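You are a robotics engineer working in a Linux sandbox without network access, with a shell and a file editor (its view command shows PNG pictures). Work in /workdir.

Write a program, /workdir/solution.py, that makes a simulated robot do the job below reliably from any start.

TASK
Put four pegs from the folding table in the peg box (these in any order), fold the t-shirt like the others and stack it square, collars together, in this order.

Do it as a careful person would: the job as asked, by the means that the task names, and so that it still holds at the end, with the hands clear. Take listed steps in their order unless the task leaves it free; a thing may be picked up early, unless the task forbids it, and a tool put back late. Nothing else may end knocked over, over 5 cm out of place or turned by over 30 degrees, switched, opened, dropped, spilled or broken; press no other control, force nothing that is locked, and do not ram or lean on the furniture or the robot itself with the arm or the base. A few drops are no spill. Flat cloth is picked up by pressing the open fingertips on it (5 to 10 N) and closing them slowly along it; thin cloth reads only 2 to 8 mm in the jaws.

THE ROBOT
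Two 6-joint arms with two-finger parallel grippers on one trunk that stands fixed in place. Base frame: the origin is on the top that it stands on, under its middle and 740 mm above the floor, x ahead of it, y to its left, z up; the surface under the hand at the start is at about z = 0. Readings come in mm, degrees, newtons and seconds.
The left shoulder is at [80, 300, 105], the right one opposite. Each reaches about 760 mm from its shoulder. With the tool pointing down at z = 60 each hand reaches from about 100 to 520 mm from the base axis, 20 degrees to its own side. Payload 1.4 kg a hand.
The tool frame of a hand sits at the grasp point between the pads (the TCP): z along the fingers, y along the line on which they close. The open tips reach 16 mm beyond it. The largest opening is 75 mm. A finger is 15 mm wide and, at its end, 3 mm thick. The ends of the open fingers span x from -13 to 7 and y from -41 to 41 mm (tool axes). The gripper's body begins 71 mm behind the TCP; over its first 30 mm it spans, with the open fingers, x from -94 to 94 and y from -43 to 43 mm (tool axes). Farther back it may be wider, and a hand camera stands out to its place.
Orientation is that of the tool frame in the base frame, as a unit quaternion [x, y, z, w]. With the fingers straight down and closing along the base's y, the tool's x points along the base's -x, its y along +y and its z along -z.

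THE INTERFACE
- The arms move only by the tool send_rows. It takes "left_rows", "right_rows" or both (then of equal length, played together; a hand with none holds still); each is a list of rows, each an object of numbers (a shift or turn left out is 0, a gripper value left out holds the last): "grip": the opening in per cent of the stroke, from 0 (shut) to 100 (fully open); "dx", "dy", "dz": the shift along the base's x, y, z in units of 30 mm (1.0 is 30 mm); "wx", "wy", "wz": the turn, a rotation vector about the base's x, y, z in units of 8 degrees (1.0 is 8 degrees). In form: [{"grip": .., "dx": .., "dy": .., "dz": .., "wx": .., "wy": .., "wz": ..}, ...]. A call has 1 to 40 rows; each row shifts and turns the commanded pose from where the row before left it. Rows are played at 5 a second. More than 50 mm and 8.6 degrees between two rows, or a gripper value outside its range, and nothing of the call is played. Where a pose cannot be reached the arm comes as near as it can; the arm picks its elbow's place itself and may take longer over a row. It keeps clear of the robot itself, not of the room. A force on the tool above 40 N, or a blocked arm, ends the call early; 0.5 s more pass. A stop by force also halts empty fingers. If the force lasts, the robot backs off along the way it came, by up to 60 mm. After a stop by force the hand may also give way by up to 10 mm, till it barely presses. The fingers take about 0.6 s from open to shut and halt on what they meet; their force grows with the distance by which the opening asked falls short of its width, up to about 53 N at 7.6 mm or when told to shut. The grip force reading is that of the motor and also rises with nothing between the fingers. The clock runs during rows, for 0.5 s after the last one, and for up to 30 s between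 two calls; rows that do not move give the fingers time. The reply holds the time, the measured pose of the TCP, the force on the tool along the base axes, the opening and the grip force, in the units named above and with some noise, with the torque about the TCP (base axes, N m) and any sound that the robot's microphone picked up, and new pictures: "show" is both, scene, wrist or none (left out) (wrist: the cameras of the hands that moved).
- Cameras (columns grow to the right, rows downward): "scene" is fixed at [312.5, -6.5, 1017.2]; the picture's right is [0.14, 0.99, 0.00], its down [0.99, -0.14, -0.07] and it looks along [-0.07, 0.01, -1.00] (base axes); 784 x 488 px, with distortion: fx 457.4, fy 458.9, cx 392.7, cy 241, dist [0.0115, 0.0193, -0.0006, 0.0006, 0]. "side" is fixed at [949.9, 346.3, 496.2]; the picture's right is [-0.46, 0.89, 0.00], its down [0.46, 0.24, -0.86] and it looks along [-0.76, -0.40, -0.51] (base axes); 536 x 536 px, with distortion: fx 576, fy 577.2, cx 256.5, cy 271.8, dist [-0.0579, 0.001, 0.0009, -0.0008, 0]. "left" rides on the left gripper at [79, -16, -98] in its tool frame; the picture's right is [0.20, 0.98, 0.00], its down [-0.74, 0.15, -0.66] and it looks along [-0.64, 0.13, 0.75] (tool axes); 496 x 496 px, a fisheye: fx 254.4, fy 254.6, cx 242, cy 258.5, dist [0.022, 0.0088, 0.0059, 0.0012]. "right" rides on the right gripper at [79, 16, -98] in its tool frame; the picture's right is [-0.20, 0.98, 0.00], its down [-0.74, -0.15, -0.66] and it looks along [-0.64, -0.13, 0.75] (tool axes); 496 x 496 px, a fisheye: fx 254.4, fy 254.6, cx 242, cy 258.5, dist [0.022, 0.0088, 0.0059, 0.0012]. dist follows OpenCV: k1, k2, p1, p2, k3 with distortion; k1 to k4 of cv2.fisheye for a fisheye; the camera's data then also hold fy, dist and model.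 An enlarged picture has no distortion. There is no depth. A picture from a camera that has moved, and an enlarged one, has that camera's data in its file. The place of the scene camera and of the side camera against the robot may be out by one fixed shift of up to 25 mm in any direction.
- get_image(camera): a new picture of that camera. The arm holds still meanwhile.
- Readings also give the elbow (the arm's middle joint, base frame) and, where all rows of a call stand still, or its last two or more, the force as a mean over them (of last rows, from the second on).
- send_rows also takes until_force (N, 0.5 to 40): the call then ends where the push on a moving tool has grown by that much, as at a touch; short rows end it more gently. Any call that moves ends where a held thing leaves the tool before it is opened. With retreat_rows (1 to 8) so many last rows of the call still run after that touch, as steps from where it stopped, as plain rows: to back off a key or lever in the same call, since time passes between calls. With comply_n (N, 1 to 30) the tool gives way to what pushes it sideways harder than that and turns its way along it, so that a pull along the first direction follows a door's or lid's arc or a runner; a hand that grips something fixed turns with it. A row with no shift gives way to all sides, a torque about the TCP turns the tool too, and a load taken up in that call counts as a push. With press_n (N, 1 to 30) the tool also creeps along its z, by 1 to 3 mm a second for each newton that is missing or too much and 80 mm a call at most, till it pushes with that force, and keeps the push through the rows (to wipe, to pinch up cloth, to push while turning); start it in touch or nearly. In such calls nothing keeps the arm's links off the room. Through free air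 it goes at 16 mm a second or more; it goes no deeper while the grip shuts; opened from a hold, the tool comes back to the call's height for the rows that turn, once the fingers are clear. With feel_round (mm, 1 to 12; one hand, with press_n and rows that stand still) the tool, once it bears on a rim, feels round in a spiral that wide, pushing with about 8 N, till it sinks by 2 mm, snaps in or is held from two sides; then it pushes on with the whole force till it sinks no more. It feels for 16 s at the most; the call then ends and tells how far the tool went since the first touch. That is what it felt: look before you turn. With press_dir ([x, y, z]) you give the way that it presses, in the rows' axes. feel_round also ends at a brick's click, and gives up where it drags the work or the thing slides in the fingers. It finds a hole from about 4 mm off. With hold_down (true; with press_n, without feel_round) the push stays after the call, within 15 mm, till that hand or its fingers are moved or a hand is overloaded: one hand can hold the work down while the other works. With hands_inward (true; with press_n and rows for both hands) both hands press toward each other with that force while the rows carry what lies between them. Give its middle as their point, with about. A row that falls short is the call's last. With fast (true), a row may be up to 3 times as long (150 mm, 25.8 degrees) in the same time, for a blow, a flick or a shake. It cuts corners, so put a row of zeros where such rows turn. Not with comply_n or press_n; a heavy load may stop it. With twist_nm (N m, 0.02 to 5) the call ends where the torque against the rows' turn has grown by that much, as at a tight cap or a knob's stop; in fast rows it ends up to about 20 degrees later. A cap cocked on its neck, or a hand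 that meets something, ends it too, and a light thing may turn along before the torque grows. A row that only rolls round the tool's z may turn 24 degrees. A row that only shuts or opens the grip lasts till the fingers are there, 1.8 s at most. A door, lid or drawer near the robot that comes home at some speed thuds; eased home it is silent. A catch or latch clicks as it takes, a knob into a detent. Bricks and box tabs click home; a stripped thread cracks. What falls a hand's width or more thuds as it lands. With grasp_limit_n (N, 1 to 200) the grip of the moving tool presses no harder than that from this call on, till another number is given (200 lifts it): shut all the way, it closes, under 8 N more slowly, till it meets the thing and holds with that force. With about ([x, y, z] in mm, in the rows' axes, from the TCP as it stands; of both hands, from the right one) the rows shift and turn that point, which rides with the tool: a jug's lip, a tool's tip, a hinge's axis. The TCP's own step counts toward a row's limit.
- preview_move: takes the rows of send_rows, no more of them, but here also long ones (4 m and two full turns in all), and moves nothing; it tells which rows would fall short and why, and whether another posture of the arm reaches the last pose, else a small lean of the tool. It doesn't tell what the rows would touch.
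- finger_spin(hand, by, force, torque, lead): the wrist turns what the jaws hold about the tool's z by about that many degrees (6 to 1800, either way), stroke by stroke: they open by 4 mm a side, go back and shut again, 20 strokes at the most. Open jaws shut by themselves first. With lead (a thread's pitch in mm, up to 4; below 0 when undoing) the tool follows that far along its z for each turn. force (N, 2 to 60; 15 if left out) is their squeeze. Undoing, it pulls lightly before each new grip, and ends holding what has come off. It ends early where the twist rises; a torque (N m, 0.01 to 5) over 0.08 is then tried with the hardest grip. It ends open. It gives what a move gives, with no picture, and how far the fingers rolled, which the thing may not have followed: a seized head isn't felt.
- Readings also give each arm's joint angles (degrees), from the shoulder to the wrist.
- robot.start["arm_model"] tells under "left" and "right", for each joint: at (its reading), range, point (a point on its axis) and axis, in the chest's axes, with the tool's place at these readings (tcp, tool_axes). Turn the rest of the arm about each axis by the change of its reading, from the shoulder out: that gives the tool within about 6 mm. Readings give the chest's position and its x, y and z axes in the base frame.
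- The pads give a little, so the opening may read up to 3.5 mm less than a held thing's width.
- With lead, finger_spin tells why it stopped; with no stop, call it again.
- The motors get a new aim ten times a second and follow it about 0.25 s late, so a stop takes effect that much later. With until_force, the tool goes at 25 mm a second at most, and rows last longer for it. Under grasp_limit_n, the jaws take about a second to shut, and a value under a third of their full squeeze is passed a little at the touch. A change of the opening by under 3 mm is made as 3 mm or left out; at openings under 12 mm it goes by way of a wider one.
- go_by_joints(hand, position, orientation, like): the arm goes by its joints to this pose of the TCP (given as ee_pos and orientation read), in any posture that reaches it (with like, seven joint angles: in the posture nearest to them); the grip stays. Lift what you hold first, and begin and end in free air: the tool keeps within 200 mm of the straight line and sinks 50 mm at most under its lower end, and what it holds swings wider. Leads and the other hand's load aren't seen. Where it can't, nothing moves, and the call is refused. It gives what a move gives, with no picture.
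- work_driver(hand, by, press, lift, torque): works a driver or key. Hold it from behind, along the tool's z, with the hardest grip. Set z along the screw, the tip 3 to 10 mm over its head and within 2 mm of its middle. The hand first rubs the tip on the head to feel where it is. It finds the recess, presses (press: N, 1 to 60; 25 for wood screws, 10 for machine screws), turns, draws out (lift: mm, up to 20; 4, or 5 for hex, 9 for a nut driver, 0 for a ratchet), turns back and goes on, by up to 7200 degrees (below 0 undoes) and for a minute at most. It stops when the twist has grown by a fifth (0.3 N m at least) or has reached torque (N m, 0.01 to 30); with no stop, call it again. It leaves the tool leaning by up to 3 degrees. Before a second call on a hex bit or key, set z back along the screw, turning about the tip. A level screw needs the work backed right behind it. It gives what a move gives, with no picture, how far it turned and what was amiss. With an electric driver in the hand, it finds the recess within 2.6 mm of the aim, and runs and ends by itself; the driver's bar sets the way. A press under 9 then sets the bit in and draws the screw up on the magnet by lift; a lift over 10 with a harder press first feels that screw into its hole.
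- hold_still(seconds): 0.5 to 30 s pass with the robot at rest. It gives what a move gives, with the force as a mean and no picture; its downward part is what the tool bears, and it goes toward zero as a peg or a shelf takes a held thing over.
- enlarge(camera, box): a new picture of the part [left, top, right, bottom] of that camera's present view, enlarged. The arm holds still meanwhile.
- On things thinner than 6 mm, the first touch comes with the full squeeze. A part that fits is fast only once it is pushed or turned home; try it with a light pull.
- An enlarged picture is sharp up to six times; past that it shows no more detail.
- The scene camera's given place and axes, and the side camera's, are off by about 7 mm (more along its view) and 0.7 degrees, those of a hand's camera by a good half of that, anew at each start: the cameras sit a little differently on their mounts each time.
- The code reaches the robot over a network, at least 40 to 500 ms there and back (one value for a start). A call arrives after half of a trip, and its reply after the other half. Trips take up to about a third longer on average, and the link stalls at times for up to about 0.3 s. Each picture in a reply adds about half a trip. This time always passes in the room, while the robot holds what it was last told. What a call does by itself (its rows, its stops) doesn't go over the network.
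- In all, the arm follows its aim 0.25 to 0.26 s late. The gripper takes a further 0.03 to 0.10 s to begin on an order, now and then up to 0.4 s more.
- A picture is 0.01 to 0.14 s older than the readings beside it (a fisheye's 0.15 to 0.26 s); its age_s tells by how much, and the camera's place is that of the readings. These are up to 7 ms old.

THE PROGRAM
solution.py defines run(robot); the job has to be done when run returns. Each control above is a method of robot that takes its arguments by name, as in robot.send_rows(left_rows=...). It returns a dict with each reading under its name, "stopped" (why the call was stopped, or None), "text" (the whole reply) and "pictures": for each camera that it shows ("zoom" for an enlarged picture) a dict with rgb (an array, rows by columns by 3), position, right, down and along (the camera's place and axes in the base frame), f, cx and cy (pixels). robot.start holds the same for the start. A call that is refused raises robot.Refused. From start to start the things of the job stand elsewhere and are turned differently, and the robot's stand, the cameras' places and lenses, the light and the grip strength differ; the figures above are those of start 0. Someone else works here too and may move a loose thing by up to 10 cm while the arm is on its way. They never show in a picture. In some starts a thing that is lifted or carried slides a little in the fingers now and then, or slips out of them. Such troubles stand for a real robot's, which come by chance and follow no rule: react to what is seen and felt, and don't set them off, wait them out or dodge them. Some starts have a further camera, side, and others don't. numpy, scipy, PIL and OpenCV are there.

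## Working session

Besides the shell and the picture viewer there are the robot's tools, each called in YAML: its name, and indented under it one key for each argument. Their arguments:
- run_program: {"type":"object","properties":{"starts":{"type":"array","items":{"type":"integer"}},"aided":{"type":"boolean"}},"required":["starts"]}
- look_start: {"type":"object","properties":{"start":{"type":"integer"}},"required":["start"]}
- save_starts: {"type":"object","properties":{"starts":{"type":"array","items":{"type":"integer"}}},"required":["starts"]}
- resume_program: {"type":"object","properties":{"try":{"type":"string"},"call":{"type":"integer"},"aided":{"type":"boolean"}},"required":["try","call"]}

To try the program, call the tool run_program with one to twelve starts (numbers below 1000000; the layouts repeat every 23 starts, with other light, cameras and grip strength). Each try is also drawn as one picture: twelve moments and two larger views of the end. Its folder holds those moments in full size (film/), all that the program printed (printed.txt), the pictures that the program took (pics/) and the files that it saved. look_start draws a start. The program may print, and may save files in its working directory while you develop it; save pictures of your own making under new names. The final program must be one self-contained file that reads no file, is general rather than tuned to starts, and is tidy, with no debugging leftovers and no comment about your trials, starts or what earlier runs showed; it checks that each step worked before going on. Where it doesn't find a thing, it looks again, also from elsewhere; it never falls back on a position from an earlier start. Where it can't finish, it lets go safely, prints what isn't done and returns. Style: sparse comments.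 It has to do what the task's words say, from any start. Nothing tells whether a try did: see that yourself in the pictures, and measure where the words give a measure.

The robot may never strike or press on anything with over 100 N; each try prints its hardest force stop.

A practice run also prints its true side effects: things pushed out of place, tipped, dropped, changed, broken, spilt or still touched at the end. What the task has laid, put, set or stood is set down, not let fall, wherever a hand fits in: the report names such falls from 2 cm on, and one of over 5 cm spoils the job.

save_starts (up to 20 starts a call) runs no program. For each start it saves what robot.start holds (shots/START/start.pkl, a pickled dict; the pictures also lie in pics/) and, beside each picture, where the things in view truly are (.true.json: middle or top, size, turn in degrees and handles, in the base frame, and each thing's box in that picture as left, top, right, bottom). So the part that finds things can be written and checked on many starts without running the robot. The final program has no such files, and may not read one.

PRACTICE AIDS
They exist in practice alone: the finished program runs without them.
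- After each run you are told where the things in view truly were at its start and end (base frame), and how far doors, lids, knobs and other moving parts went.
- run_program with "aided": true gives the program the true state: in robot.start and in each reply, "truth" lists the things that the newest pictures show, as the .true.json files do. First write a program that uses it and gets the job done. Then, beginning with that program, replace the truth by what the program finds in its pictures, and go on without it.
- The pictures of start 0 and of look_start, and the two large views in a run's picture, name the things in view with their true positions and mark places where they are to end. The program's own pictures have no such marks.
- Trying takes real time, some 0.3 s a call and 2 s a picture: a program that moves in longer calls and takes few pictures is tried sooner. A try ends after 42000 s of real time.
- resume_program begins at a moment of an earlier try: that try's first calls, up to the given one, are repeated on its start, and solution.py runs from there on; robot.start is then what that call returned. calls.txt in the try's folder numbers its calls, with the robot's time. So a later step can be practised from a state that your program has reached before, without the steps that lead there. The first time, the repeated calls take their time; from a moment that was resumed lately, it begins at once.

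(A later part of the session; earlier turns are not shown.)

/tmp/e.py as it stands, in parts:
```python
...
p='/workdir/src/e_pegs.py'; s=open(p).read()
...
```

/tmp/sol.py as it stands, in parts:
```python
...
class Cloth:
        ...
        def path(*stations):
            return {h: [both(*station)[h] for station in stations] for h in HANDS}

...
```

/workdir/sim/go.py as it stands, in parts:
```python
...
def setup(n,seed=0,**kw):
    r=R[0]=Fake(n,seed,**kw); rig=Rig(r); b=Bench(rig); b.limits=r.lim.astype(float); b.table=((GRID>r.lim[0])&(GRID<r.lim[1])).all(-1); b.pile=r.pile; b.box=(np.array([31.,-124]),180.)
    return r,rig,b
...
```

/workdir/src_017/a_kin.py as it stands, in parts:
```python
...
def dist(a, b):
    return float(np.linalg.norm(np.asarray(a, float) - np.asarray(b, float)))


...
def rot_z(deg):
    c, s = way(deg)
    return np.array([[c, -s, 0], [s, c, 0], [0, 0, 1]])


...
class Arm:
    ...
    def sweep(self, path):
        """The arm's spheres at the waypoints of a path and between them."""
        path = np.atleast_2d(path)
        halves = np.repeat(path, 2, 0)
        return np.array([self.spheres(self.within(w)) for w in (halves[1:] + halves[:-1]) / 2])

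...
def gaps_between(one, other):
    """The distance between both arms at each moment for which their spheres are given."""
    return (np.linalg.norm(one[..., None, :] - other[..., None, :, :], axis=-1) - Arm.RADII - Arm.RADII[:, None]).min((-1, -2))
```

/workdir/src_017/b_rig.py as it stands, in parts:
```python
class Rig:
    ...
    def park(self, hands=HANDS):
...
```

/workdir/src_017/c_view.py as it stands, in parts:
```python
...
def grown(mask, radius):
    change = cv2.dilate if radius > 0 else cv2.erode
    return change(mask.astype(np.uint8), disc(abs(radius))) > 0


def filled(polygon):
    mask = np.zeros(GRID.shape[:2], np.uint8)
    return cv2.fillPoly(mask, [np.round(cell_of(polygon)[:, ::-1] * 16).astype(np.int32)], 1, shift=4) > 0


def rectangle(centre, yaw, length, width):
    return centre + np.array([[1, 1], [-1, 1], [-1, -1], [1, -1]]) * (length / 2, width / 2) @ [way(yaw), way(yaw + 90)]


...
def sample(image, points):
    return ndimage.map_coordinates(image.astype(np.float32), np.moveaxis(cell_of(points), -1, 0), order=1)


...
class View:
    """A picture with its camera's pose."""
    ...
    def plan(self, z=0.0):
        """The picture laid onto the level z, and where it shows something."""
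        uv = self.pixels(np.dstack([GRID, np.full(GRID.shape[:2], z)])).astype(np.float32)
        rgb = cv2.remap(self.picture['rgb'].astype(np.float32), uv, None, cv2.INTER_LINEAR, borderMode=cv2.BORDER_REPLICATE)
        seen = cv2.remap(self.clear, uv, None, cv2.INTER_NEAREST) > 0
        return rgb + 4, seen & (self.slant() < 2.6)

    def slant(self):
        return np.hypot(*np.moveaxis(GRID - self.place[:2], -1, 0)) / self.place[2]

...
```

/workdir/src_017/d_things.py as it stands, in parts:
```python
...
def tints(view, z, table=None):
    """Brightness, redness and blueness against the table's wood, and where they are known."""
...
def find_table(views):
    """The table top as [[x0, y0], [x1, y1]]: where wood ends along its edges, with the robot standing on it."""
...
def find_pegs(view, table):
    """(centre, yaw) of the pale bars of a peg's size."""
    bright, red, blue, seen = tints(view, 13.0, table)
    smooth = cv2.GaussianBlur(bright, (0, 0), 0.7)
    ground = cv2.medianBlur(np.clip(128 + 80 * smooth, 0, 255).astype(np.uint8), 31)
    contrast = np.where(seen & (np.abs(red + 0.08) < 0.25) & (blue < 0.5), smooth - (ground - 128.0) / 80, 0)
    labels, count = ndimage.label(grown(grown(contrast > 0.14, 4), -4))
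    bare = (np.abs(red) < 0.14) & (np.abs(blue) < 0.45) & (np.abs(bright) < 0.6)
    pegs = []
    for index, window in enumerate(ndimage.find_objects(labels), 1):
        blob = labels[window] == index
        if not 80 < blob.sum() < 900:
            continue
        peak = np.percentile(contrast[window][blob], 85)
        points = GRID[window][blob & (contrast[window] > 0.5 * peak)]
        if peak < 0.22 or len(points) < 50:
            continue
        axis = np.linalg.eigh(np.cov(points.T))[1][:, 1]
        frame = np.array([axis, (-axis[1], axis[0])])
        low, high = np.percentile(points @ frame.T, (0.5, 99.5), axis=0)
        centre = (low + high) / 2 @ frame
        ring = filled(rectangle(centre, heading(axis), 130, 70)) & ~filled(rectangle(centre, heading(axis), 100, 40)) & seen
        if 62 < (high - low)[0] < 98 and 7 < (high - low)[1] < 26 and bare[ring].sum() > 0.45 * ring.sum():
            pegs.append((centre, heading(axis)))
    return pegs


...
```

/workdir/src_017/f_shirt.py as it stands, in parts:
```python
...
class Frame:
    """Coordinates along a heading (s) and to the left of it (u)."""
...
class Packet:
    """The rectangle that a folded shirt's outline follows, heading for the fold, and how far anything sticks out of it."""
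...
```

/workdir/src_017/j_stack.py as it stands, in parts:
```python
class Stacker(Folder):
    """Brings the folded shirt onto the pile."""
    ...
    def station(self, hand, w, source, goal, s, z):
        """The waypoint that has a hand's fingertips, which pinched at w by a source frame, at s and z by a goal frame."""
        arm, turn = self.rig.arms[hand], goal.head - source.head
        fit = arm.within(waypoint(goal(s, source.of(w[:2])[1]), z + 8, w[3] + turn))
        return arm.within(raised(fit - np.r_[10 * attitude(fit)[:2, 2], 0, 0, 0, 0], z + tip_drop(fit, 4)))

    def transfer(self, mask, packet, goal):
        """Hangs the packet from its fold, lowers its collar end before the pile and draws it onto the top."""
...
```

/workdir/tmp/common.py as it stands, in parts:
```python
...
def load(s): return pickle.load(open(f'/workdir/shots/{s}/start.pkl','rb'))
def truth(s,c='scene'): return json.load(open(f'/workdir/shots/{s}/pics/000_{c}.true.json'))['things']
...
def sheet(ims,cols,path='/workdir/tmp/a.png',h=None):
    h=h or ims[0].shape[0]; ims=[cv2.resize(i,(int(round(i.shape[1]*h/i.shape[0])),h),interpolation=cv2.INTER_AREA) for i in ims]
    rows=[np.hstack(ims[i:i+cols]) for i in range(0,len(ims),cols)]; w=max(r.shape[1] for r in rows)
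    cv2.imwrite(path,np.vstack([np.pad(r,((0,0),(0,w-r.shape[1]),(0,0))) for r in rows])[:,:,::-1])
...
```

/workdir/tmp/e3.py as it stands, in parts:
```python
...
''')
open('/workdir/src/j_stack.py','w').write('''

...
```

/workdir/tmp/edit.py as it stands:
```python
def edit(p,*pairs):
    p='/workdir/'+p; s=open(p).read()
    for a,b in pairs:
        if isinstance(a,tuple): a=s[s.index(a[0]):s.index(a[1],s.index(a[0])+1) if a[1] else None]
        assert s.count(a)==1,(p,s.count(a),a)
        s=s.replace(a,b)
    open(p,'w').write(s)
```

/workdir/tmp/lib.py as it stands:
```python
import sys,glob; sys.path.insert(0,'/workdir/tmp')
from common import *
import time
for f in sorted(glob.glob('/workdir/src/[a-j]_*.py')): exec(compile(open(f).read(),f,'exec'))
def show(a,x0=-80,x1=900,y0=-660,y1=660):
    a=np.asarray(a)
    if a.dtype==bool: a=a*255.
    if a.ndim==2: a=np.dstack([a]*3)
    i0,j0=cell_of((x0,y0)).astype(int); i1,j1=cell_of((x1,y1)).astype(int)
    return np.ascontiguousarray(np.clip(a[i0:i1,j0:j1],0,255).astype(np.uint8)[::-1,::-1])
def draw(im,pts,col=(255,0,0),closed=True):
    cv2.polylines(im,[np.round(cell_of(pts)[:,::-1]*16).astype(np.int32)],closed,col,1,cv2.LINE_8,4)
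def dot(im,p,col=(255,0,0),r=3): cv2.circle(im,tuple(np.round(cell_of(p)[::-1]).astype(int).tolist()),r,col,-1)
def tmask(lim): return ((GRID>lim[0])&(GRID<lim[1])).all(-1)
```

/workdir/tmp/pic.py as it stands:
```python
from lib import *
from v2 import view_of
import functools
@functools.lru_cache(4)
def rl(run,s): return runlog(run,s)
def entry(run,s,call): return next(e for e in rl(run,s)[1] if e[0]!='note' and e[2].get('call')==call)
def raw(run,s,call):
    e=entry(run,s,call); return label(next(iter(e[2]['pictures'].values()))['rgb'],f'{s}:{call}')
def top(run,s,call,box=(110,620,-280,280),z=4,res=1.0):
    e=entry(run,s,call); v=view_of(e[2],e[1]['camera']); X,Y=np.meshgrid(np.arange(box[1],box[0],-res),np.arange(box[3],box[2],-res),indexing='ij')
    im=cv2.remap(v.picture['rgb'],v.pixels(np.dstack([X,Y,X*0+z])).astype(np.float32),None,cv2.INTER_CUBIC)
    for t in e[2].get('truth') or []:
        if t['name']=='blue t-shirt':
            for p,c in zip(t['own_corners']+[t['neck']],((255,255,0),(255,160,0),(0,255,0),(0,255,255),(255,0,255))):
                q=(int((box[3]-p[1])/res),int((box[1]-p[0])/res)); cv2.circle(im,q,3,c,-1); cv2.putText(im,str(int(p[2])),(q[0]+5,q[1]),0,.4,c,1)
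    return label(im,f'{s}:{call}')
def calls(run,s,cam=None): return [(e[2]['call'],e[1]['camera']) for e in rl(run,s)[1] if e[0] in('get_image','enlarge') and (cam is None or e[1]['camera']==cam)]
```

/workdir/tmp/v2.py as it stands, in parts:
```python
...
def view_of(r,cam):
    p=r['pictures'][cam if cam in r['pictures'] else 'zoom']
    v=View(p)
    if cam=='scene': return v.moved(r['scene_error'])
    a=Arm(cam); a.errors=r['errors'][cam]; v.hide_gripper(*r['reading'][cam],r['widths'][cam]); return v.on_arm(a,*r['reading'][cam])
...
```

```bash
cd /workdir && cat sim/t15.py; wc -l sim/*.py; sed -n 1,200p sim/go.py | cut -c1-220
```

```text
from go import *
VERB[0]=1
import go; go.snap=lambda c:None
go.record=lambda *a:None
n=int(sys.argv[1]); r,rig,b=setup(n,1,heap='none'); t=time.time(); c=Stacker(b); P=c.pile
r.flat(c.frame(-10,0),c.frame.head); c.stage='hem'; c.held={'left':c.frame(25,140),'right':c.frame(25,-140)}
def slide(ex):
    goal=Frame((450,190),-25) if ex==P.out_of_reach else P.home
    r.pile=(goal.origin,goal.head+180,219.,181.); m=r.lim.mean(0); d=(r.lim[1]-r.lim[0])/2; r.c.set_obstacles([(*m,0,*d,0),(*r.pile[0],r.pile[1],110,91,42)]); P.frame=goal; P.locate(); r.rec=25; return -1
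P.slide=slide
try: c.stack()
except (Failed,Spoilt) as e: print(repr(e))
print('real',round(time.time()-t)); sheet(FILM,7,'/workdir/tmp/b.png')
if r.film: film(r,side=True,cols=8)
  124 sim/cloth.py
  144 sim/fake.py
   27 sim/go.py
  121 sim/jit.py
   12 sim/t0.py
    5 sim/t1.py
   15 sim/t10.py
   10 sim/t11.py
   38 sim/t12.py
   42 sim/t13.py
   13 sim/t14.py
   14 sim/t15.py
    9 sim/t2.py
   10 sim/t3.py
    5 sim/t4.py
    9 sim/t5.py
   14 sim/t6.py
   27 sim/t7.py
   13 sim/t8.py
   12 sim/t9.py
  664 total
import sys,glob,time,pickle; sys.path.insert(0,'/workdir/sim')
from fake import *
for f in sorted(glob.glob('/workdir/src/[a-j]_*.py')): exec(compile(open(f).read(),f,'exec'))
def _fmt(x):
    if isinstance(x, np.ndarray): return np.round(x).astype(int).tolist()
    if isinstance(x, (float, np.floating)): return round(float(x), 1)
    if isinstance(x, (list, tuple)): return [_fmt(y) for y in x]
    if isinstance(x, Frame): return _fmt([x.origin,x.head])
    if isinstance(x, dict): return {k: _fmt(y) for k, y in x.items()}
    return x
FILM=[]; LOG=[]; R=[None]; VERB=[0]
def note(*a):
    if a[0]=='mask': FILM.append(label(R[0].overview(260),len(FILM))); return
    LOG.append(a)
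    if VERB[0]>1 or VERB[0] and a[0] not in('stretch','lacking','pinch'): print(*[_fmt(x) for x in a])
def setup(n,seed=0,**kw):
    r=R[0]=Fake(n,seed,**kw); rig=Rig(r); b=Bench(rig); b.limits=r.lim.astype(float); b.table=((GRID>r.lim[0])&(GRID<r.lim[1])).all(-1); b.pile=r.pile; b.box=(np.array([31.,-124]),180.)
    return r,rig,b
def film(r,every=1,size=260,side=False,cols=7,crop=None):
    ims=[]; keep=r.c.p.copy()
    for t,p,hands in r.film[::every]:
        r.c.X[:,:3]=p; im=r.overview(size,side).copy(); k=size/860
        for h,q in hands.items():
            if not side: cv2.circle(im,(int(size*.55-q[1]*k),int(size*.5-(q[0]-400)*k)),3,(255,0,0),-1)
        if crop: im=im[int(size*crop[0]):int(size*crop[1]),int(size*crop[2]):int(size*crop[3])]
        ims.append(label(im,f'{t:.1f} '+' '.join(str(int(q[2])) for q in hands.values())))
    r.c.X[:,:3]=keep; sheet(ims,cols)
```

```bash
cd /workdir && cat > /tmp/e1.py <<'EOF'
import sys; sys.path.insert(0,'/workdir/tmp')
from edit import edit
edit('src/j_stack.py',("z + 8, w[3] + turn))","z + 8, w[3] + turn, rot_z(turn)[:2, :2] @ w[4:]))"))
EOF
python3 /tmp/e1.py; cat > sim/t16.py <<'EOF'
from go import *
r,rig,b=setup(0,1,heap='none'); c=Stacker(b); rig.park()
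class Stop(Exception): pass
rig.can_follow=lambda p:True
def pinch(paths,creep=None):
    sw=[rig.arms[h].sweep(p) for h,p in paths.items()]
    print('   gaps',gaps_between(*sw).round().astype(int).tolist(),'L',_f(paths['left'][1][3:]),'R',_f(paths['right'][1][3:]),'endlean',[round(math.hypot(*p[-1][4:])) for p in paths.values()],'hanglean',[round(math.hypot(*p[5][4:])) for p in paths.values()]); raise Stop
import go; _f=go._fmt
c.pinch=pinch; ep=c.end_pinches
for turn,off in ((0,64),(45,72),(90,80)):
  c.end_pinches=lambda m,f,t,i,o: ep(m,f,turn,i,off)
  for src,goal in (((198,10,-2),(456,189,-35)),((216,-6,-5),(509,103,-46)),((160,0,0),(400,65,7)),((215,-40,-10),(441,147,-14))):
    m=filled(rectangle(np.array(src[:2],float),src[2],210,190)); b.pile=(np.array(goal[:2],float),goal[2]+180,220,182)
    LOG.clear()
    try: c.transfer(m,Packet(m,src[2]),Frame(goal[:2],goal[2]))
    except Stop: pass
    except Spoilt as e: print(e)
    print(turn,src,goal,[_f(a[1:]) for a in LOG if a[0]=='try'])
EOF
cd sim && python3 t16.py
```

```text
   gaps [26, 26, 26, 26, 26, 23, 21, 39, 59, 50, 54, 51, 48, 36, 20, 27, 33, 33, 33] L [-92, 0, -12] R [88, 1, 36] endlean [12, 36] hanglean [33, 54]
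0 (198, 10, -2) (456, 189, -35) [[34.3, [10.0, 24.3]]]
   gaps [29, 29, 29, 29, 29, 27, 25, 46, 63, 54, 55, 56, 56, 57, 42, 36, 32, 30, 29] L [-95, -3, -36] R [85, 1, 12] endlean [40, 24] hanglean [71, 51]
0 (216, -6, -5) (509, 103, -46) [[34.5, [24.6, 9.9]]]
   gaps [20, 20, 20, 20, 20, 17, 14, 30, 46, 58, 62, 51, 35, 38, 36, 36, 36, 38, 39] L [-90, 0, -24] R [90, 0, 24] endlean [24, 26] hanglean [31, 31]
0 (160, 0, 0) (400, 65, 7) [[33.8, [16.9, 16.9]]]
   gaps [31, 31, 31, 30, 30, 28, 25, 42, 59, 66, 70, 62, 55, 50, 46, 49, 51, 51, 51] L [-100, -4, -24] R [80, 4, 24] endlean [24, 32] hanglean [36, 42]
0 (215, -40, -10) (441, 147, -14) [[34.6, [17.6, 16.9]]]
   gaps [33, 33, 33, 26, 20, 17, 16, 28, 48, 75, 106, 102, 98, 89, 81, 74, 67, 66, 66] L [-47, 25, -26] R [43, 0, 0] endlean [36, 30] hanglean [44, 51]
45 (198, 10, -2) (456, 189, -35) [[25.6, [23.6, 2.0]]]
   gaps [36, 36, 36, 28, 22, 19, 18, 30, 49, 71, 103, 99, 94, 82, 71, 65, 60, 60, 60] L [-50, 23, -28] R [40, 0, 0] endlean [43, 24] hanglean [44, 48]
45 (216, -6, -5) (509, 103, -46) [[25.8, [23.8, 2.0]]]
   gaps [33, 33, 33, 26, 21, 19, 17, 26, 48, 46, 43, 38, 30, 28, 26, 27, 28, 28, 28] L [-45, 0, 0] R [45, 25, 25] endlean [3, 36] hanglean [27, 36]
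45 (160, 0, 0) (400, 65, 7) [[25.3, [1.9, 23.5]]]
   gaps [36, 36, 36, 29, 22, 20, 17, 29, 50, 66, 82, 75, 69, 63, 56, 54, 52, 51, 51] L [-55, 21, -29] R [35, 0, 0] endlean [36, 30] hanglean [38, 39]
45 (215, -40, -10) (441, 147, -14) [[25.8, [24.0, 1.8]]]
   gaps [13, 13, 13, 14, 15, 23, 33, 86, 141, 121, 63, 54, 47, 64, 70, 65, 62, 61, 61] L [-2, -12, 0] R [-2, 0, 0] endlean [23, 24] hanglean [28, 42]
90 (198, 10, -2) (456, 189, -35) [[14.3, [9.8, 2.8]]]
   gaps [15, 15, 15, 15, 15, 25, 39, 88, 138, 108, 66, 63, 52, 39, 26, 25, 24, 26, 28] L [-5, -12, 1] R [-5, 0, 0] endlean [37, 12] hanglean [30, 36]
90 (216, -6, -5) (509, 103, -46) [[12.7, [9.9, 2.7]]]
   gaps [30, 30, 30, 30, 29, 29, 31, 83, 139, 133, 128, 106, 85, 72, 59, 64, 71, 74, 77] L [0, 12, 0] R [0, -12, 0] endlean [12, 23] hanglean [28, 29]
90 (160, 0, 0) (400, 65, 7) [[19.7, [9.8, 9.8]]]
   gaps [39, 39, 39, 27, 14, 34, 54, 100, 113, 113, 111, 108, 102, 99, 97, 103, 107, 108, 110] L [-10, 0, 0] R [-10, -24, 4] endlean [15, 36] hanglean [27, 40]
90 (215, -40, -10) (441, 147, -14) [[19.9, [2.9, 16.9]]]
```

```bash
cd /workdir && sed -n 341,375p runs/017_start59/log.txt | grep -v "# shirt" | cut -c1-230; grep -B5 -A4 "#330 " runs/017_start59/log.txt | cut -c1-230;  grep -B6 -A4 "#172 " runs/017_start50/log.txt | cut -c1-230; grep -h "hardest\|side effect" -i runs/017_start*/printed.txt | head -3
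```

```text
TRUTH packet 192 [['blue t-shi', [191.0, -39.0, 14.0], None], ['folded yel', [348.0, 298.0, 31.0], 76.0], ['folded red', [353.0, 327.0, 10.0], 78.0]]
  #193 t=None +2s get_image scene 
  #194 t=365.4 +8s send_rows 11 l[379, 280, 298] w0.0 F[1, -1, 1]
  #195 t=None +2s get_image left 
pile at [356.8, 298.5] 168.03 221.44 181.04 [[377.4, 257.7], -2.26]
TRUTH pile [[356.8, 298.5], -11.97] [['y', [348.0, 298.0, 31.0], -14.0], ['r', [353.0, 327.0, 10.0], -12.0]]
left 52.35
plan [26.9, 29.3, 29.7]
  #196 t=None +3s preview_move   every row is in reach
push left 270.0 15.0 0.0 145.0 [[356.8, 298.5], -11.97] [[364.5, 153.7], -11.97] [352.4, 408.3, 20.1, 109.5, -4.6, -21.5] [360.0, 263.5, 20.1, 82.1, -4.6, -21.5]
  #197 t=369.4 +4s send_rows 6 l[357, 434, 111] w0.0 F[-2, -4, 0]
  #198 t=371.3 +4s send_rows 5 l[357, 433, 21] w0.0 F[-1, -1, 1]
floor 3.97
  #199 t=374.6 +13s send_rows 12 l[360, 268, 18] w0.0 F[-1, 0, 0]
pushed [0.2, 4.3, -2.6] 0.39
  #200 t=376.5 +6s send_rows 5 l[363, 283, 145] w0.0 F[-2, -2, -2]
  #201 t=379.6 +7s send_rows 11 l[113, 591, 198] w0.0 F[0, 0, -1]
  #202 t=None +2s get_image scene 
pile at [331.7, 144.9] 170.31 223.25 188.46 [[364.5, 153.7], -11.97]
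TRUTH pile [[331.7, 144.9], -9.69] []
left 85.93
plan [16.3, 18.5, 23.2]
  #203 t=None +3s preview_move   every row is in reach
push left 0.0 15.0 -14.25 95.0 [[331.7, 144.9], -9.69] [[426.7, 141.9], -23.94] [203.0, 148.7, 19.0, -135.3, 34.5, -5.9] [302.8, 177.2, 17.4, -116.7, 32.0, -14.2]
  #204 t=385.1 +10s send_rows 14 l[175, 153, 109] w0.0 F[0, 1, 1]
  #205 t=387.0 +4s send_rows 5 l[175, 153, 22] w0.0 F[-2, 0, 5]
floor 5.68
  #206 t=388.3 +3s send_rows 9 l[180, 148, 24] w0.0 F[1, 0, 0] stopped in row 2 (left hand): the force on the tool passed its limit at 40 N (the readings are from after the stop); the commanded pose is now the measured one
pushed [0.0, 0.0, 0.0] 9.71
  #207 t=390.1 +4s send_rows 5 l[161, 160, 146] w0.0 F[2, 1, -3]
  #208 t=394.1 +7s send_rows 15 l[113, 593, 197] w0.0 F[-1, -6, -5]
  #209 t=None +2s get_image scene 
  #327 t=None +3s preview_move   every row is in reach
push right 90.0 15.0 0.0 145.0 [[426.8, 95.7], 0.4] [[388.3, 235.5], 0.4] [454.7, -13.4, 10.5, -23.3, -0.2, 35.0] [416.2, 126.4, 4.8, -9.3, -0.2, 35.0]
  #328 t=577.9 +7s send_rows 13 r[454, -36, 109] w0.0 F[5, 2, 2]
  #329 t=580.0 +4s send_rows 6 r[455, -37, 15] w0.0 F[-1, -1, 1]
floor -0.34
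  #330 t=582.4 +7s send_rows 12 r[447, 46, 19] w0.0 F[1, 0, 0] stopped in row 8 (right hand): the force on the tool passed its limit at 40 N (the readings are from after the stop); the commanded pose is now the measured one
pushed [0.0, 0.0, 0.0] 3.87
  #331 t=584.3 +4s send_rows 5 r[446, 26, 148] w0.0 F[-6, -2, -3]
  #332 t=588.2 +8s send_rows 15 r[111, -593, 195] w0.0 F[1, -3, 3]
  #333 t=None +2s get_image scene 
plan [44.1, 44.9, 45.0]
  #169 t=None +3s preview_move   every row is in reach
push right 180.0 15.0 21.75 145.0 [[666.3, -176.5], -93.47] [[611.1, -42.5], -71.72] [695.6, -300.8, -3.3, -59.6, 41.3, 22.2] [682.9, -146.2, -4.0, -45.7, 36.7, 32.0]
  #170 t=351.7 +7s send_rows 12 r[689, -320, 110] w0.0 F[4, -1, 2]
  #171 t=354.0 +5s send_rows 7 r[694, -324, 7] w0.0 F[0, 0, 1]
floor -6.11
  #172 t=356.6 +9s send_rows 12 r[704, -227, 8] w0.0 F[-9, 0, 1] stopped in row 9 (right hand): the force on the tool passed its limit at 40 N (the readings are from after the stop); the commanded pose is now the measured one
pushed [0.0, 0.0, 0.0] -4.45
  #173 t=358.6 +5s send_rows 5 r[710, -246, 147] w0.0 F[15, -1, 2]
  #174 t=362.3 +8s send_rows 14 r[109, -591, 198] w0.0 F[0, -1, 1]
  #175 t=None +2s get_image scene 
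```

```bash
cd /workdir && grep -v "^  #" runs/017_start53/log.txt | sed -n 14,60p | cut -c1-260; grep "preview_move" runs/017_start53/log.txt | sed 's/.*preview_move *//' | cut -c1-110 | sed 's/[0-9.]\+/N/g' | sort | uniq -c | sort -rn | head -5
```

```text
calibration [18.7, -0.7, -6.3, 0.3, 0.2, 0.1] [-0.2, -0.2, -0.1, -0.5, -1.2, 5.7, 0.9, 0.0, 0.0, 1.6, 2.8, 2.0, -0.2, 0.1, -0.3, -2.7, 6.4, -1.4] [0.4, -0.4, 0.1, -0.4, -0.7, -2.2, 0.8, -0.0, -0.0, 1.7, 1.6, -0.5, -0.2, 0.1, -0.1, -1.8, -2.8, 0.1]
table [-102.0, -410.0, 602.0, 594.0]
pile [417.1, 447.3] [[417.7, 447.3], 181.6, 216.24, 180.48]
pegs 0 [[328.0, -226.7], 168.45] [[[175.7, -223.7], 75.49], [[215.7, -39.1], -161.27], [[486.7, -95.9], -162.23], [[546.4, 55.2], 67.95]]
plan ['right', [175.7, -223.7, 20.3, 75.5, -6.8, 1.8], [324.0, -246.3, 27.3, -11.6, 1.4, 6.9], [[324.0, -246.3], 168.45]]
hover [[-0.9, 4.9]]
touch [-0.4, 1.9, -0.4]
box [[0.8, 2.1], 1.23]
place 15.0 1.83
pegs 1 [[325.9, -226.3], 168.62] [[[215.1, -39.3], -161.69], [[486.6, -95.9], -162.1], [[546.4, 55.1], 68.19]]
plan ['right', [486.6, -95.9, 18.5, 17.9, 5.7, 1.8], [329.8, -206.7, 25.5, -11.4, 5.9, -1.2], [[329.8, -206.7], 168.62]]
hover [[-1.7, 2.4]]
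touch [-1.0, 0.4, -2.4]
box [[5.6, 0.3], 0.75]
place 15.0 2.6
pegs 2 [[328.0, -226.7], 168.73] [[[-59.0, -30.3], 74.83], [[215.1, -39.3], -161.63], [[546.4, 55.2], 68.03]]
plan ['right', [215.1, -39.3, 18.0, 18.4, 0.0, 0.0], [311.3, -223.4, 41.0, 36.7, 0.0, 0.0], [[311.3, -223.4], 216.73]]
hover [[-0.3, 1.0], [77.5, -0.6]]
touch [0.3, 1.8, 0.3]
box [[-1.8, 2.4], 1.17]
place 15.2 1.4
pegs 3 [[326.0, -226.2], 168.53] [[[546.5, 55.2], 68.07]]
plan ['right', [546.5, 55.2, 20.6, 68.1, 19.9, 30.8], [342.7, -229.6, 43.6, 36.5, 33.1, 15.8], [[342.7, -229.6], 216.53]]
hover []
touch [-2.0, -0.1, -2.8]
box [[3.9, 5.3], 0.9]
place 15.0 1.06
pegs 4 [[326.0, -226.2], 168.53] [[[-59.1, -30.3], 74.62]]
plan None
pegs 4 [[326.0, -226.2], 168.53] []
slide [[328.0, -226.5], 168.61] [[31.0, -124.0], 180.0]
box [[324.2, -219.8], 171.52] [[328.0, -226.5], 168.61]
wall 0 [0.2, 0.0, 2.4]
box [[30.8, -113.9], 181.36] [[31.0, -124.0], 180.0]
slide [[31.0, -124.0], 180.0] [[31.0, -124.0], 180.0]
frame [116.0, 0.0] 0 0.0
CHECKPOINT heap 593 797
mask
stage heap False
lobe [306.0, 200.0] 37.38
try 2.77 [2.77]
pinch {'left': [316.6, 185.5, 16.0, 36.1, 0.0, 0.0]}
lacking True {'left': 0.0} {'left': [0.2, -2.5, 7.0]}
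mask
stage line False
try 4.12 [2.33, 1.79]
pinch {'left': [410.6, 195.6, 16.0, -24.3, 0.0, 0.0], 'right': [228.0, -222.5, 16.0, -13.0, 0.0, 0.0]}
    136 right hand would fall short: row N, N, N, N, N (row N: the arm would meet the robot's body; short by N mm a
    132 right hand would fall short: row N, N, N, N, N, N, N (row N: the arm would meet the robot's body; short by N
     98 left hand would fall short: row N, N, N, N, N, N, N (row N: the arm would meet the robot's body; short by N
     96 left hand would fall short: row N, N, N, N, N (row N: the arm would meet the robot's body; short by N mm an
     21 every row is in reach
```

```bash
cd /workdir/tmp && cat v2.py | head -20; grep -v "^  #" ../runs/017_start54/log.txt | sed -n 14,50p | grep "pegs\|table\|pile" | cut -c1-200; python3 - <<'EOF'
from pic import *
cs=calls('017',54); print(cs[-14:])
sc=[c for c,cam in cs if cam=='scene']
ims=[top('017',54,sc[-2],(380,700,-400,-120),10,0.7)]+[top('017',54,c,(380,700,-400,-120),10,0.7) for c,cam in cs[-8:] if cam!='scene'][:5]
sheet(ims,3)
EOF
```

```text
from lib import *
def view_of(r,cam):
    p=r['pictures'][cam if cam in r['pictures'] else 'zoom']
    v=View(p)
    if cam=='scene': return v.moved(r['scene_error'])
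    a=Arm(cam); a.errors=r['errors'][cam]; v.hide_gripper(*r['reading'][cam],r['widths'][cam]); return v.on_arm(a,*r['reading'][cam])
if __name__=='__main__':
  ims=[]
  for s in (0,3,4,13,19,21):
    st,L=runlog('007',s)
    k=[i for i,l in enumerate(L) if l[0]=='note' and l[1][0]=='pile'][-1]; pile=L[k][1][2]
    n,kw,r=L[k-1]; v=view_of(r,kw['camera']); im=np.clip(v.plan(34)[0],0,255).astype(np.uint8).copy()
    draw(im,rectangle(*pile)); c=pile[0]
    ims.append(label(cv2.resize(show(im,c[0]-170,c[0]+170,c[1]-170,c[1]+170),(400,400)),s))
    t=[t for t in st['truth'] if 'yellow' in t['name']]; print(s,np.round(pile[0]),np.round(pile[1:]),t and (t[0]['centre'],t[0]['size'],t[0]['yaw']))
  for s in (0,3,4,13,19,21):
    st,L=runlog('007',s)
    n,kw,r=[l for l in L if l[0]=='get_image' and l[1]['camera']=='scene'][1]
    v=view_of(r,'scene'); im=np.clip(v.plan(8)[0],0,255).astype(np.uint8).copy()
    for p,rr in (((0,0),50),((60,300),35),((60,-300),35)): draw(im,np.array([np.array(p)+rr*way(a) for a in range(0,360,20)]))
table [-58.0, -348.0, 946.0, 356.0]
pile [703.0, -81.9] [[705.8, -78.0], 61.44, 217.65, 178.44]
pegs 0 [[177.6, 37.5], 23.5] [[[176.5, -119.4], 52.49], [[225.8, 241.7], 73.42], [[302.1, -253.5], 157.53]]
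pegs 1 [[177.7, 37.7], 23.42] [[[225.8, 241.7], 73.42], [[302.3, -253.6], 157.78]]
pegs 2 [[177.0, 37.2], 23.44] [[[302.5, -253.6], 157.64]]
pegs 3 [[177.2, 37.2], 23.49] []
FAILED only 3 of the four pegs are in the box
[(71, 'right'), (77, 'scene'), (78, 'scene'), (80, 'right'), (83, 'left'), (85, 'left'), (88, 'right'), (91, 'left'), (93, 'left'), (95, 'scene'), (97, 'right'), (99, 'right'), (102, 'left'), (105, 'right')]
```

View /workdir/tmp/a.png

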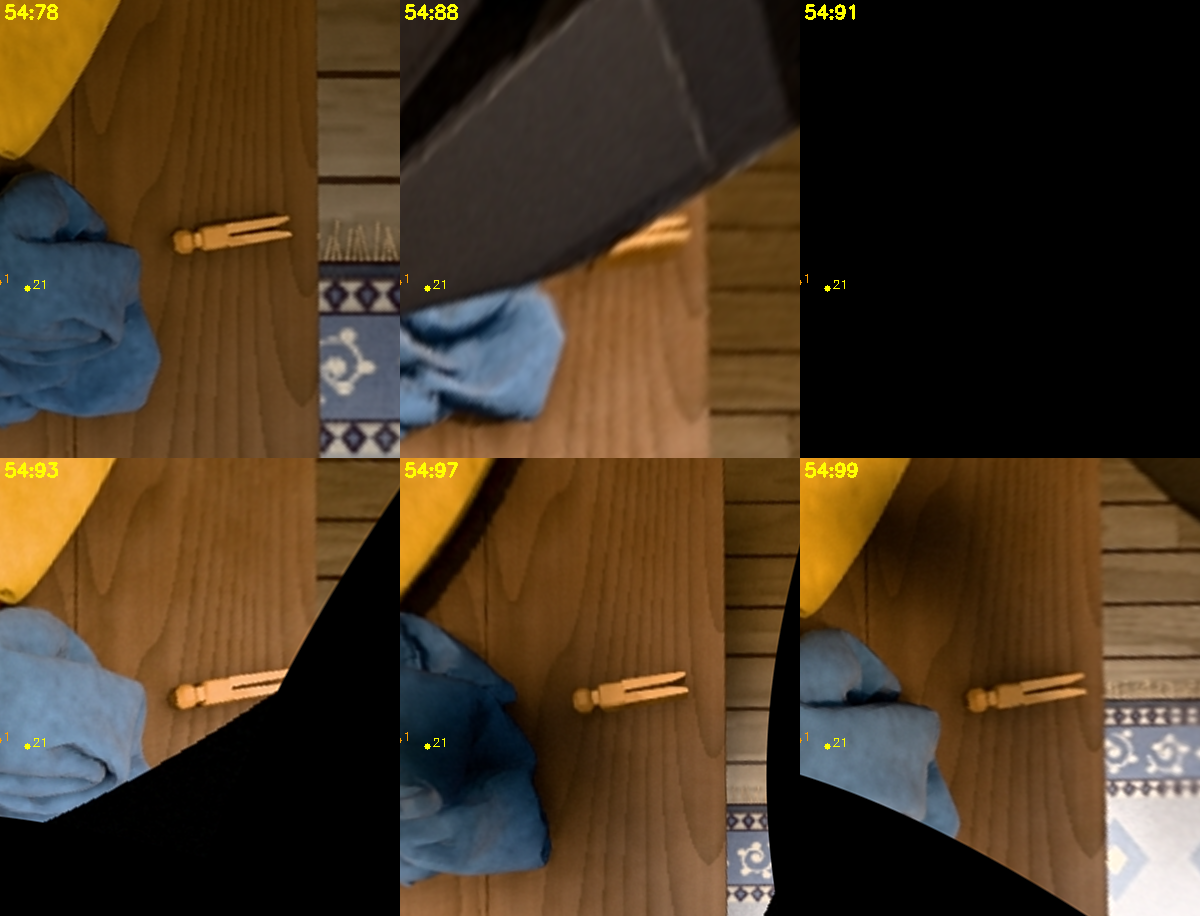

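```bash
cd /workdir/tmp && python3 - <<'EOF'
from pic import *
table=tmask(np.array([[-58,-348],[946,356.]]))
for call in (78,97,99):
    e=entry('017',54,call); view=view_of(e[2],e[1]['camera'])
    bright, red, blue, seen = tints(view, 13.0, table)
    smooth = cv2.GaussianBlur(bright, (0, 0), 0.7)
    ground = cv2.medianBlur(np.clip(128 + 80 * smooth, 0, 255).astype(np.uint8), 31)
    c=np.array([537.,-281]); peg=filled(rectangle(c,100,70,10)); ring=filled(rectangle(c,100,130,70))&~filled(rectangle(c,100,100,40))&seen
    print(call,'peg',[np.percentile(x[peg],(10,50,90)).round(2).tolist() for x in (bright,red,blue)],'\n ring',[np.percentile(x[ring],(10,50,90)).round(2).tolist() for x in (bright,red,blue)],find_pegs(view,table))
EOF
ls ../shots | wc -l; ls ../tmp/*.py | tr '\n' ' '; grep -l find_pegs ../tmp/*.py
```

```text
78 peg [[-0.43, 0.39, 0.51], [-0.0, 0.05, 0.23], [-0.91, -0.33, -0.12]] 
 ring [[-0.47, -0.36, -0.29], [0.07, 0.1, 0.12], [-0.73, -0.49, -0.3]] []
97 peg [[-0.48, 0.29, 0.53], [-0.02, 0.03, 0.2], [-0.81, -0.21, -0.05]] 
 ring [[-1.15, -0.46, -0.13], [0.04, 0.08, 0.14], [-0.75, -0.34, -0.11]] [(array([ 536.19558786, -280.41893368]), 100.71684309665234)]
99 peg [[-0.08, 0.5, 0.78], [-0.14, -0.08, 0.05], [-0.11, 0.39, 0.64]] 
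 ring [[-0.42, -0.2, -0.03], [-0.04, -0.0, 0.03], [-0.15, 0.18, 0.43]] []
40
../tmp/cal1.py ../tmp/cal2.py ../tmp/cal3.py ../tmp/cal4.py ../tmp/cal5.py ../tmp/cd.py ../tmp/cf.py ../tmp/cg.py ../tmp/ch.py ../tmp/chair.py ../tmp/ci.py ../tmp/cj.py ../tmp/ck.py ../tmp/common.py ../tmp/comp.py ../tmp/cp.py ../tmp/dry.py ../tmp/dry2.py ../tmp/e1.py ../tmp/e2.py ../tmp/e3.py ../tmp/e4.py ../tmp/e5.py ../tmp/e6.py ../tmp/edit.py ../tmp/fric.py ../tmp/kin.py ../tmp/lib.py ../tmp/mont.py ../tmp/mont2.py ../tmp/pic.py ../tmp/pl.py ../tmp/prev.py ../tmp/pv.py ../tmp/q.py ../tmp/q2.py ../tmp/q3.py ../tmp/s1.py ../tmp/s2.py ../tmp/seq.py ../tmp/sq.py ../tmp/strip.py ../tmp/strip2.py ../tmp/t1.py ../tmp/t_table.py ../tmp/v1.py ../tmp/v10.py ../tmp/v11.py ../tmp/v2.py ../tmp/v3.py ../tmp/v4.py ../tmp/v5.py ../tmp/v6.py ../tmp/v7.py ../tmp/cal4.py
../tmp/t1.py
```

```bash
cd /workdir/tmp && ls -la ../runs/*/log.pkl | awk '{print $9}' | sed 's/_start.*//' | sort | uniq -c | tr '\n' ' '; python3 - <<'EOF'
from edit import edit
edit('src/d_things.py',("(np.abs(red + 0.08) < 0.25) & (blue < 0.5)","(np.abs(red + 0.05) < 0.3) & (blue < 0.75)"),
 ("bare = (np.abs(red) < 0.14) & (np.abs(blue) < 0.45) & (np.abs(bright) < 0.6)","bare = (np.abs(red - 0.02) < 0.18) & (np.abs(blue + 0.2) < 0.8) & (np.abs(bright + 0.2) < 0.9)"))
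EOF
cat > tpeg.py <<'EOF'
from pic import *
import os
tot=miss=0; 
def test(tag,view,table,T):
    global tot,miss
    pegs=[t for t in T if t['name'].startswith(('peg','clothes','wooden')) and 'box' not in t['name']]
    f=[p for p in find_pegs(view,table) if p[0][0]>40]
    seen=view.plan(13)[1]
    box=[t for t in T if 'box' in t['name']]; pile=[t for t in T if 'yellow' in t['name']]
    for t in pegs:
        c=np.array(t['centre'][:2])
        if box and dist(c,box[0]['centre'][:2])<70 or t['centre'][2]>20 or not seen[filled(rectangle(c,0,90,90))].all() or sample(view.slant(),c[None])[0]>1.2: continue
        tot+=1
        if not any(dist(p[0],c)<40 for p in f): miss+=1; print('miss',tag,c)
    for p in f:
        if not any(dist(p[0],t['centre'][:2])<45 for t in pegs) and not (pile and dist(p[0],pile[0]['centre'][:2])<130) and sample(grown(table,-30),p[0][None])[0]>.5: print('false',tag,p[0].round())
for s in range(40):
    st=load(s); v=View(st['pictures']['scene']); table=tmask(find_table([v])); test(s,v,table,truth(s))
print(tot,miss)
for d in sorted(glob.glob('/workdir/runs/01[5-7]_*/log.pkl')):
    st,L=pickle.load(open(d,'rb')); lim=[e[1][1] for e in L if e[0]=='note' and e[1][0]=='table']
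    if len(lim)<2: continue
    table=tmask(np.reshape(lim[1],(2,2))); on=False
    for e in L:
        if e[0]=='note' and e[1][0]=='calibration': on=True
        if e[0]=='note' and e[1][0]=='slide': break
        if on and e[0]=='get_image': test((d[14:25],e[2]['call'],e[1]['camera']),view_of(e[2],e[1]['camera']),table,e[2].get('truth') or [])
print(tot,miss)
EOF
python3 -c "
from common import *
print([t['name'] for t in truth(0)])"; timeout 550 python3 tpeg.py | tail -40
```

```text
      8 ../runs/004      12 ../runs/005      11 ../runs/007       1 ../runs/008       2 ../runs/011       5 ../runs/012       5 ../runs/014       2 ../runs/015       4 ../runs/016       1 ../runs/017 ['peg', 'peg box inside', 'peg', 'peg', 'peg', 'blue t-shirt', 'folded yellow t-shirt', 'folded red t-shirt', 'peg box']Traceback (most recent call last):
  File "/workdir/tmp/tpeg.py", line 18, in <module>
    st=load(s); v=View(st['pictures']['scene']); table=tmask(find_table([v])); test(s,v,table,truth(s))
                                                                               ~~~~^^^^^^^^^^^^^^^^^^^^
  File "/workdir/tmp/tpeg.py", line 12, in test
    if box and dist(c,box[0]['centre'][:2])<70 or t['centre'][2]>20 or not seen[filled(rectangle(c,0,90,90))].all() or sample(view.slant(),c[None])[0]>1.2: continue
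                      ~~~~~~^^^^^^^^^^
KeyError: 'centre'
```

```bash
cd /workdir/tmp && sed -i "s/box=\[t for t in T if 'box' in t\['name'\]\]/box=[t for t in T if t['name']=='peg box']/" tpeg.py; timeout 570 python3 tpeg.py | tail -40
```

```text
miss ('016_start0/', 223, 'scene') [ 366. -194.]
false ('016_start20', 32, 'scene') [ 54. 299.]
miss ('016_start20', 47, 'scene') [ 390. -196.]
false ('016_start20', 47, 'scene') [ 54. 299.]
miss ('016_start20', 62, 'scene') [ 390. -196.]
miss ('016_start20', 62, 'scene') [ 381. -154.]
false ('016_start20', 62, 'scene') [ 55. 301.]
miss ('016_start20', 80, 'scene') [ 391. -197.]
miss ('016_start20', 80, 'scene') [ 380. -153.]
miss ('016_start20', 80, 'scene') [ 359. -179.]
false ('016_start20', 80, 'scene') [ 54. 299.]
miss ('016_start20', 83, 'right') [481. 128.]
false ('016_start20', 83, 'right') [501.  32.]
false ('016_start20', 89, 'right') [ 428. -271.]
miss ('016_start20', 95, 'scene') [ 391. -197.]
miss ('016_start20', 95, 'scene') [ 380. -153.]
miss ('016_start20', 95, 'scene') [ 359. -179.]
false ('016_start20', 95, 'scene') [ 54. 299.]
miss ('016_start20', 96, 'scene') [ 391. -197.]
miss ('016_start20', 96, 'scene') [ 380. -153.]
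miss ('016_start20', 96, 'scene') [ 359. -179.]
false ('016_start20', 96, 'scene') [ 54. 299.]
false ('016_start7/', 51, 'right') [ 264. -223.]
miss ('016_start7/', 57, 'scene') [ 321. -247.]
miss ('016_start7/', 72, 'scene') [ 321. -247.]
miss ('016_start7/', 72, 'scene') [ 326. -204.]
miss ('016_start7/', 87, 'scene') [ 321. -247.]
miss ('016_start7/', 87, 'scene') [ 326. -204.]
miss ('016_start7/', 102, 'scene') [ 321. -247.]
miss ('016_start7/', 102, 'scene') [ 326. -204.]
false ('017_start54', 41, 'right') [140. 323.]
miss ('017_start54', 47, 'scene') [177.  59.]
false ('017_start54', 50, 'left') [234. 141.]
miss ('017_start54', 62, 'scene') [177.  58.]
miss ('017_start54', 62, 'scene') [186.  19.]
miss ('017_start54', 77, 'scene') [177.  58.]
miss ('017_start54', 77, 'scene') [186.  19.]
miss ('017_start54', 78, 'scene') [177.  58.]
miss ('017_start54', 78, 'scene') [186.  19.]
298 63
```

```bash
cd /workdir/tmp && python3 -c "
from common import *
print([t for t in truth(0) if 'box' in t['name']])"; sed -i "s/box=\[t for t in T if t\['name'\]=='peg box'\]/box=[dict(centre=t.get('centre') or t.get('top') or t.get('middle')) for t in T if 'box' in t['name']]/; s/if p\[0\]\[0\]>40/if p[0][0]>90/; s/print('false',tag,p\[0\].round())/print('false',tag,p[0].round(),sample(view.slant(),p[0][None]).round(1))/" tpeg.py; timeout 570 python3 tpeg.py | tail -40
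```

```text
[{'name': 'peg box inside', 'top': [347.0, -200.0, 5.0], 'size': [124.0, 84.0], 'yaw': 114.0}, {'name': 'peg box', 'centre': [347.0, -200.0, 20.0], 'size': [140.0, 100.0, 40.0], 'yaw': 114.0, 'tilt': 0, 'foot_top_z': [0.0, 40.0], 'box': [255, 271, 339, 347]}]
false 11 [251. -11.] [0.2]
false 11 [480. 238.] [0.3]
miss 13 [ 218. -246.]
miss 14 [ 521. -303.]
false 16 [ 456. -280.] [0.3]
false 20 [127. 302.] [0.2]
miss 21 [  49. -122.]
false 23 [100. 305.] [0.3]
miss 24 [ 537. -288.]
miss 26 [  48. -126.]
miss 26 [ 359. -321.]
false 26 [ 454. -274.] [0.2]
miss 27 [ 490. -218.]
false 28 [447. 271.] [0.2]
false 30 [ 458. -284.] [0.3]
false 30 [457. 313.] [0.4]
false 32 [418. 299.] [0.4]
miss 33 [106.  19.]
false 34 [ 457. -321.] [0.5]
miss 36 [ 218. -246.]
false 36 [ 423. -227.] [0.1]
miss 37 [ 521. -303.]
miss 37 [501. 262.]
false 37 [552. 383.] [0.4]
false 39 [ 527. -215.] [0.6]
160 13
false ('015_start11', 32, 'scene') [230.   9.] [0.2]
false ('015_start11', 35, 'right') [472.  19.] [1.9]
false ('015_start11', 47, 'scene') [322.  14.] [0.2]
false ('015_start11', 65, 'left') [219. 369.] [1.5]
false ('015_start34', 34, 'right') [565. -32.] [0.8]
false ('015_start34', 42, 'right') [474.  16.] [1.9]
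false ('015_start34', 48, 'right') [453.   3.] [1.3]
miss ('016_start20', 83, 'right') [481. 128.]
false ('016_start20', 83, 'right') [501.  32.] [0.7]
false ('016_start20', 89, 'right') [ 428. -271.] [0.6]
false ('016_start7/', 51, 'right') [ 264. -223.] [0.1]
false ('017_start54', 41, 'right') [140. 323.] [1.6]
false ('017_start54', 50, 'left') [234. 141.] [0.9]
243 14
```

```bash
cd /workdir/tmp && sed "s#^import os#import os; exec(open('/workdir/src_017/d_things.py').read())#" tpeg.py > tpeg0.py; timeout 570 python3 tpeg0.py | tr '\n' ';' | cut -c1-1500; python3 - <<'EOF'
from pic import *
sheet([top('015',11,32,(100,420,-160,160),10,1),top('015',11,47,(100,420,-160,160),10,1),top('015',34,34,(400,720,-190,130),10,1),top('016',20,89,(270,590,-430,-110),10,1)],4)
EOF
```

```text
false 0 [ 468. -315.] [0.3];miss 1 [ 537. -288.];miss 3 [  48. -126.];false 7 [ 472. -303.] [0.3];miss 10 [ 524. -296.];false 11 [480. 238.] [0.3];miss 13 [ 218. -246.];miss 14 [ 521. -303.];false 16 [ 456. -280.] [0.3];false 20 [127. 302.] [0.2];miss 21 [  49. -122.];false 23 [100. 305.] [0.3];miss 24 [ 537. -288.];miss 26 [  48. -126.];miss 26 [ 359. -321.];miss 27 [ 490. -218.];false 28 [447. 271.] [0.2];false 30 [ 458. -284.] [0.3];false 30 [457. 313.] [0.4];false 32 [418. 299.] [0.4];miss 33 [106.  19.];miss 33 [ 524. -296.];miss 36 [ 218. -246.];false 36 [ 423. -227.] [0.1];miss 37 [ 521. -303.];miss 37 [501. 262.];160 15;false ('015_start34', 42, 'right') [474.  16.] [1.9];false ('016_start0/', 143, 'scene') [ 364. -269.] [0.3];miss ('016_start20', 83, 'right') [481. 128.];false ('016_start20', 89, 'right') [ 428. -271.] [0.6];miss ('017_start54', 32, 'scene') [ 537. -281.];false ('017_start54', 41, 'right') [140. 323.] [1.6];miss ('017_start54', 47, 'scene') [ 537. -281.];miss ('017_start54',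 62, 'scene') [ 537. -281.];miss ('017_start54', 77, 'scene') [ 537. -281.];miss ('017_start54', 78, 'scene') [ 537. -281.];243 21;
```

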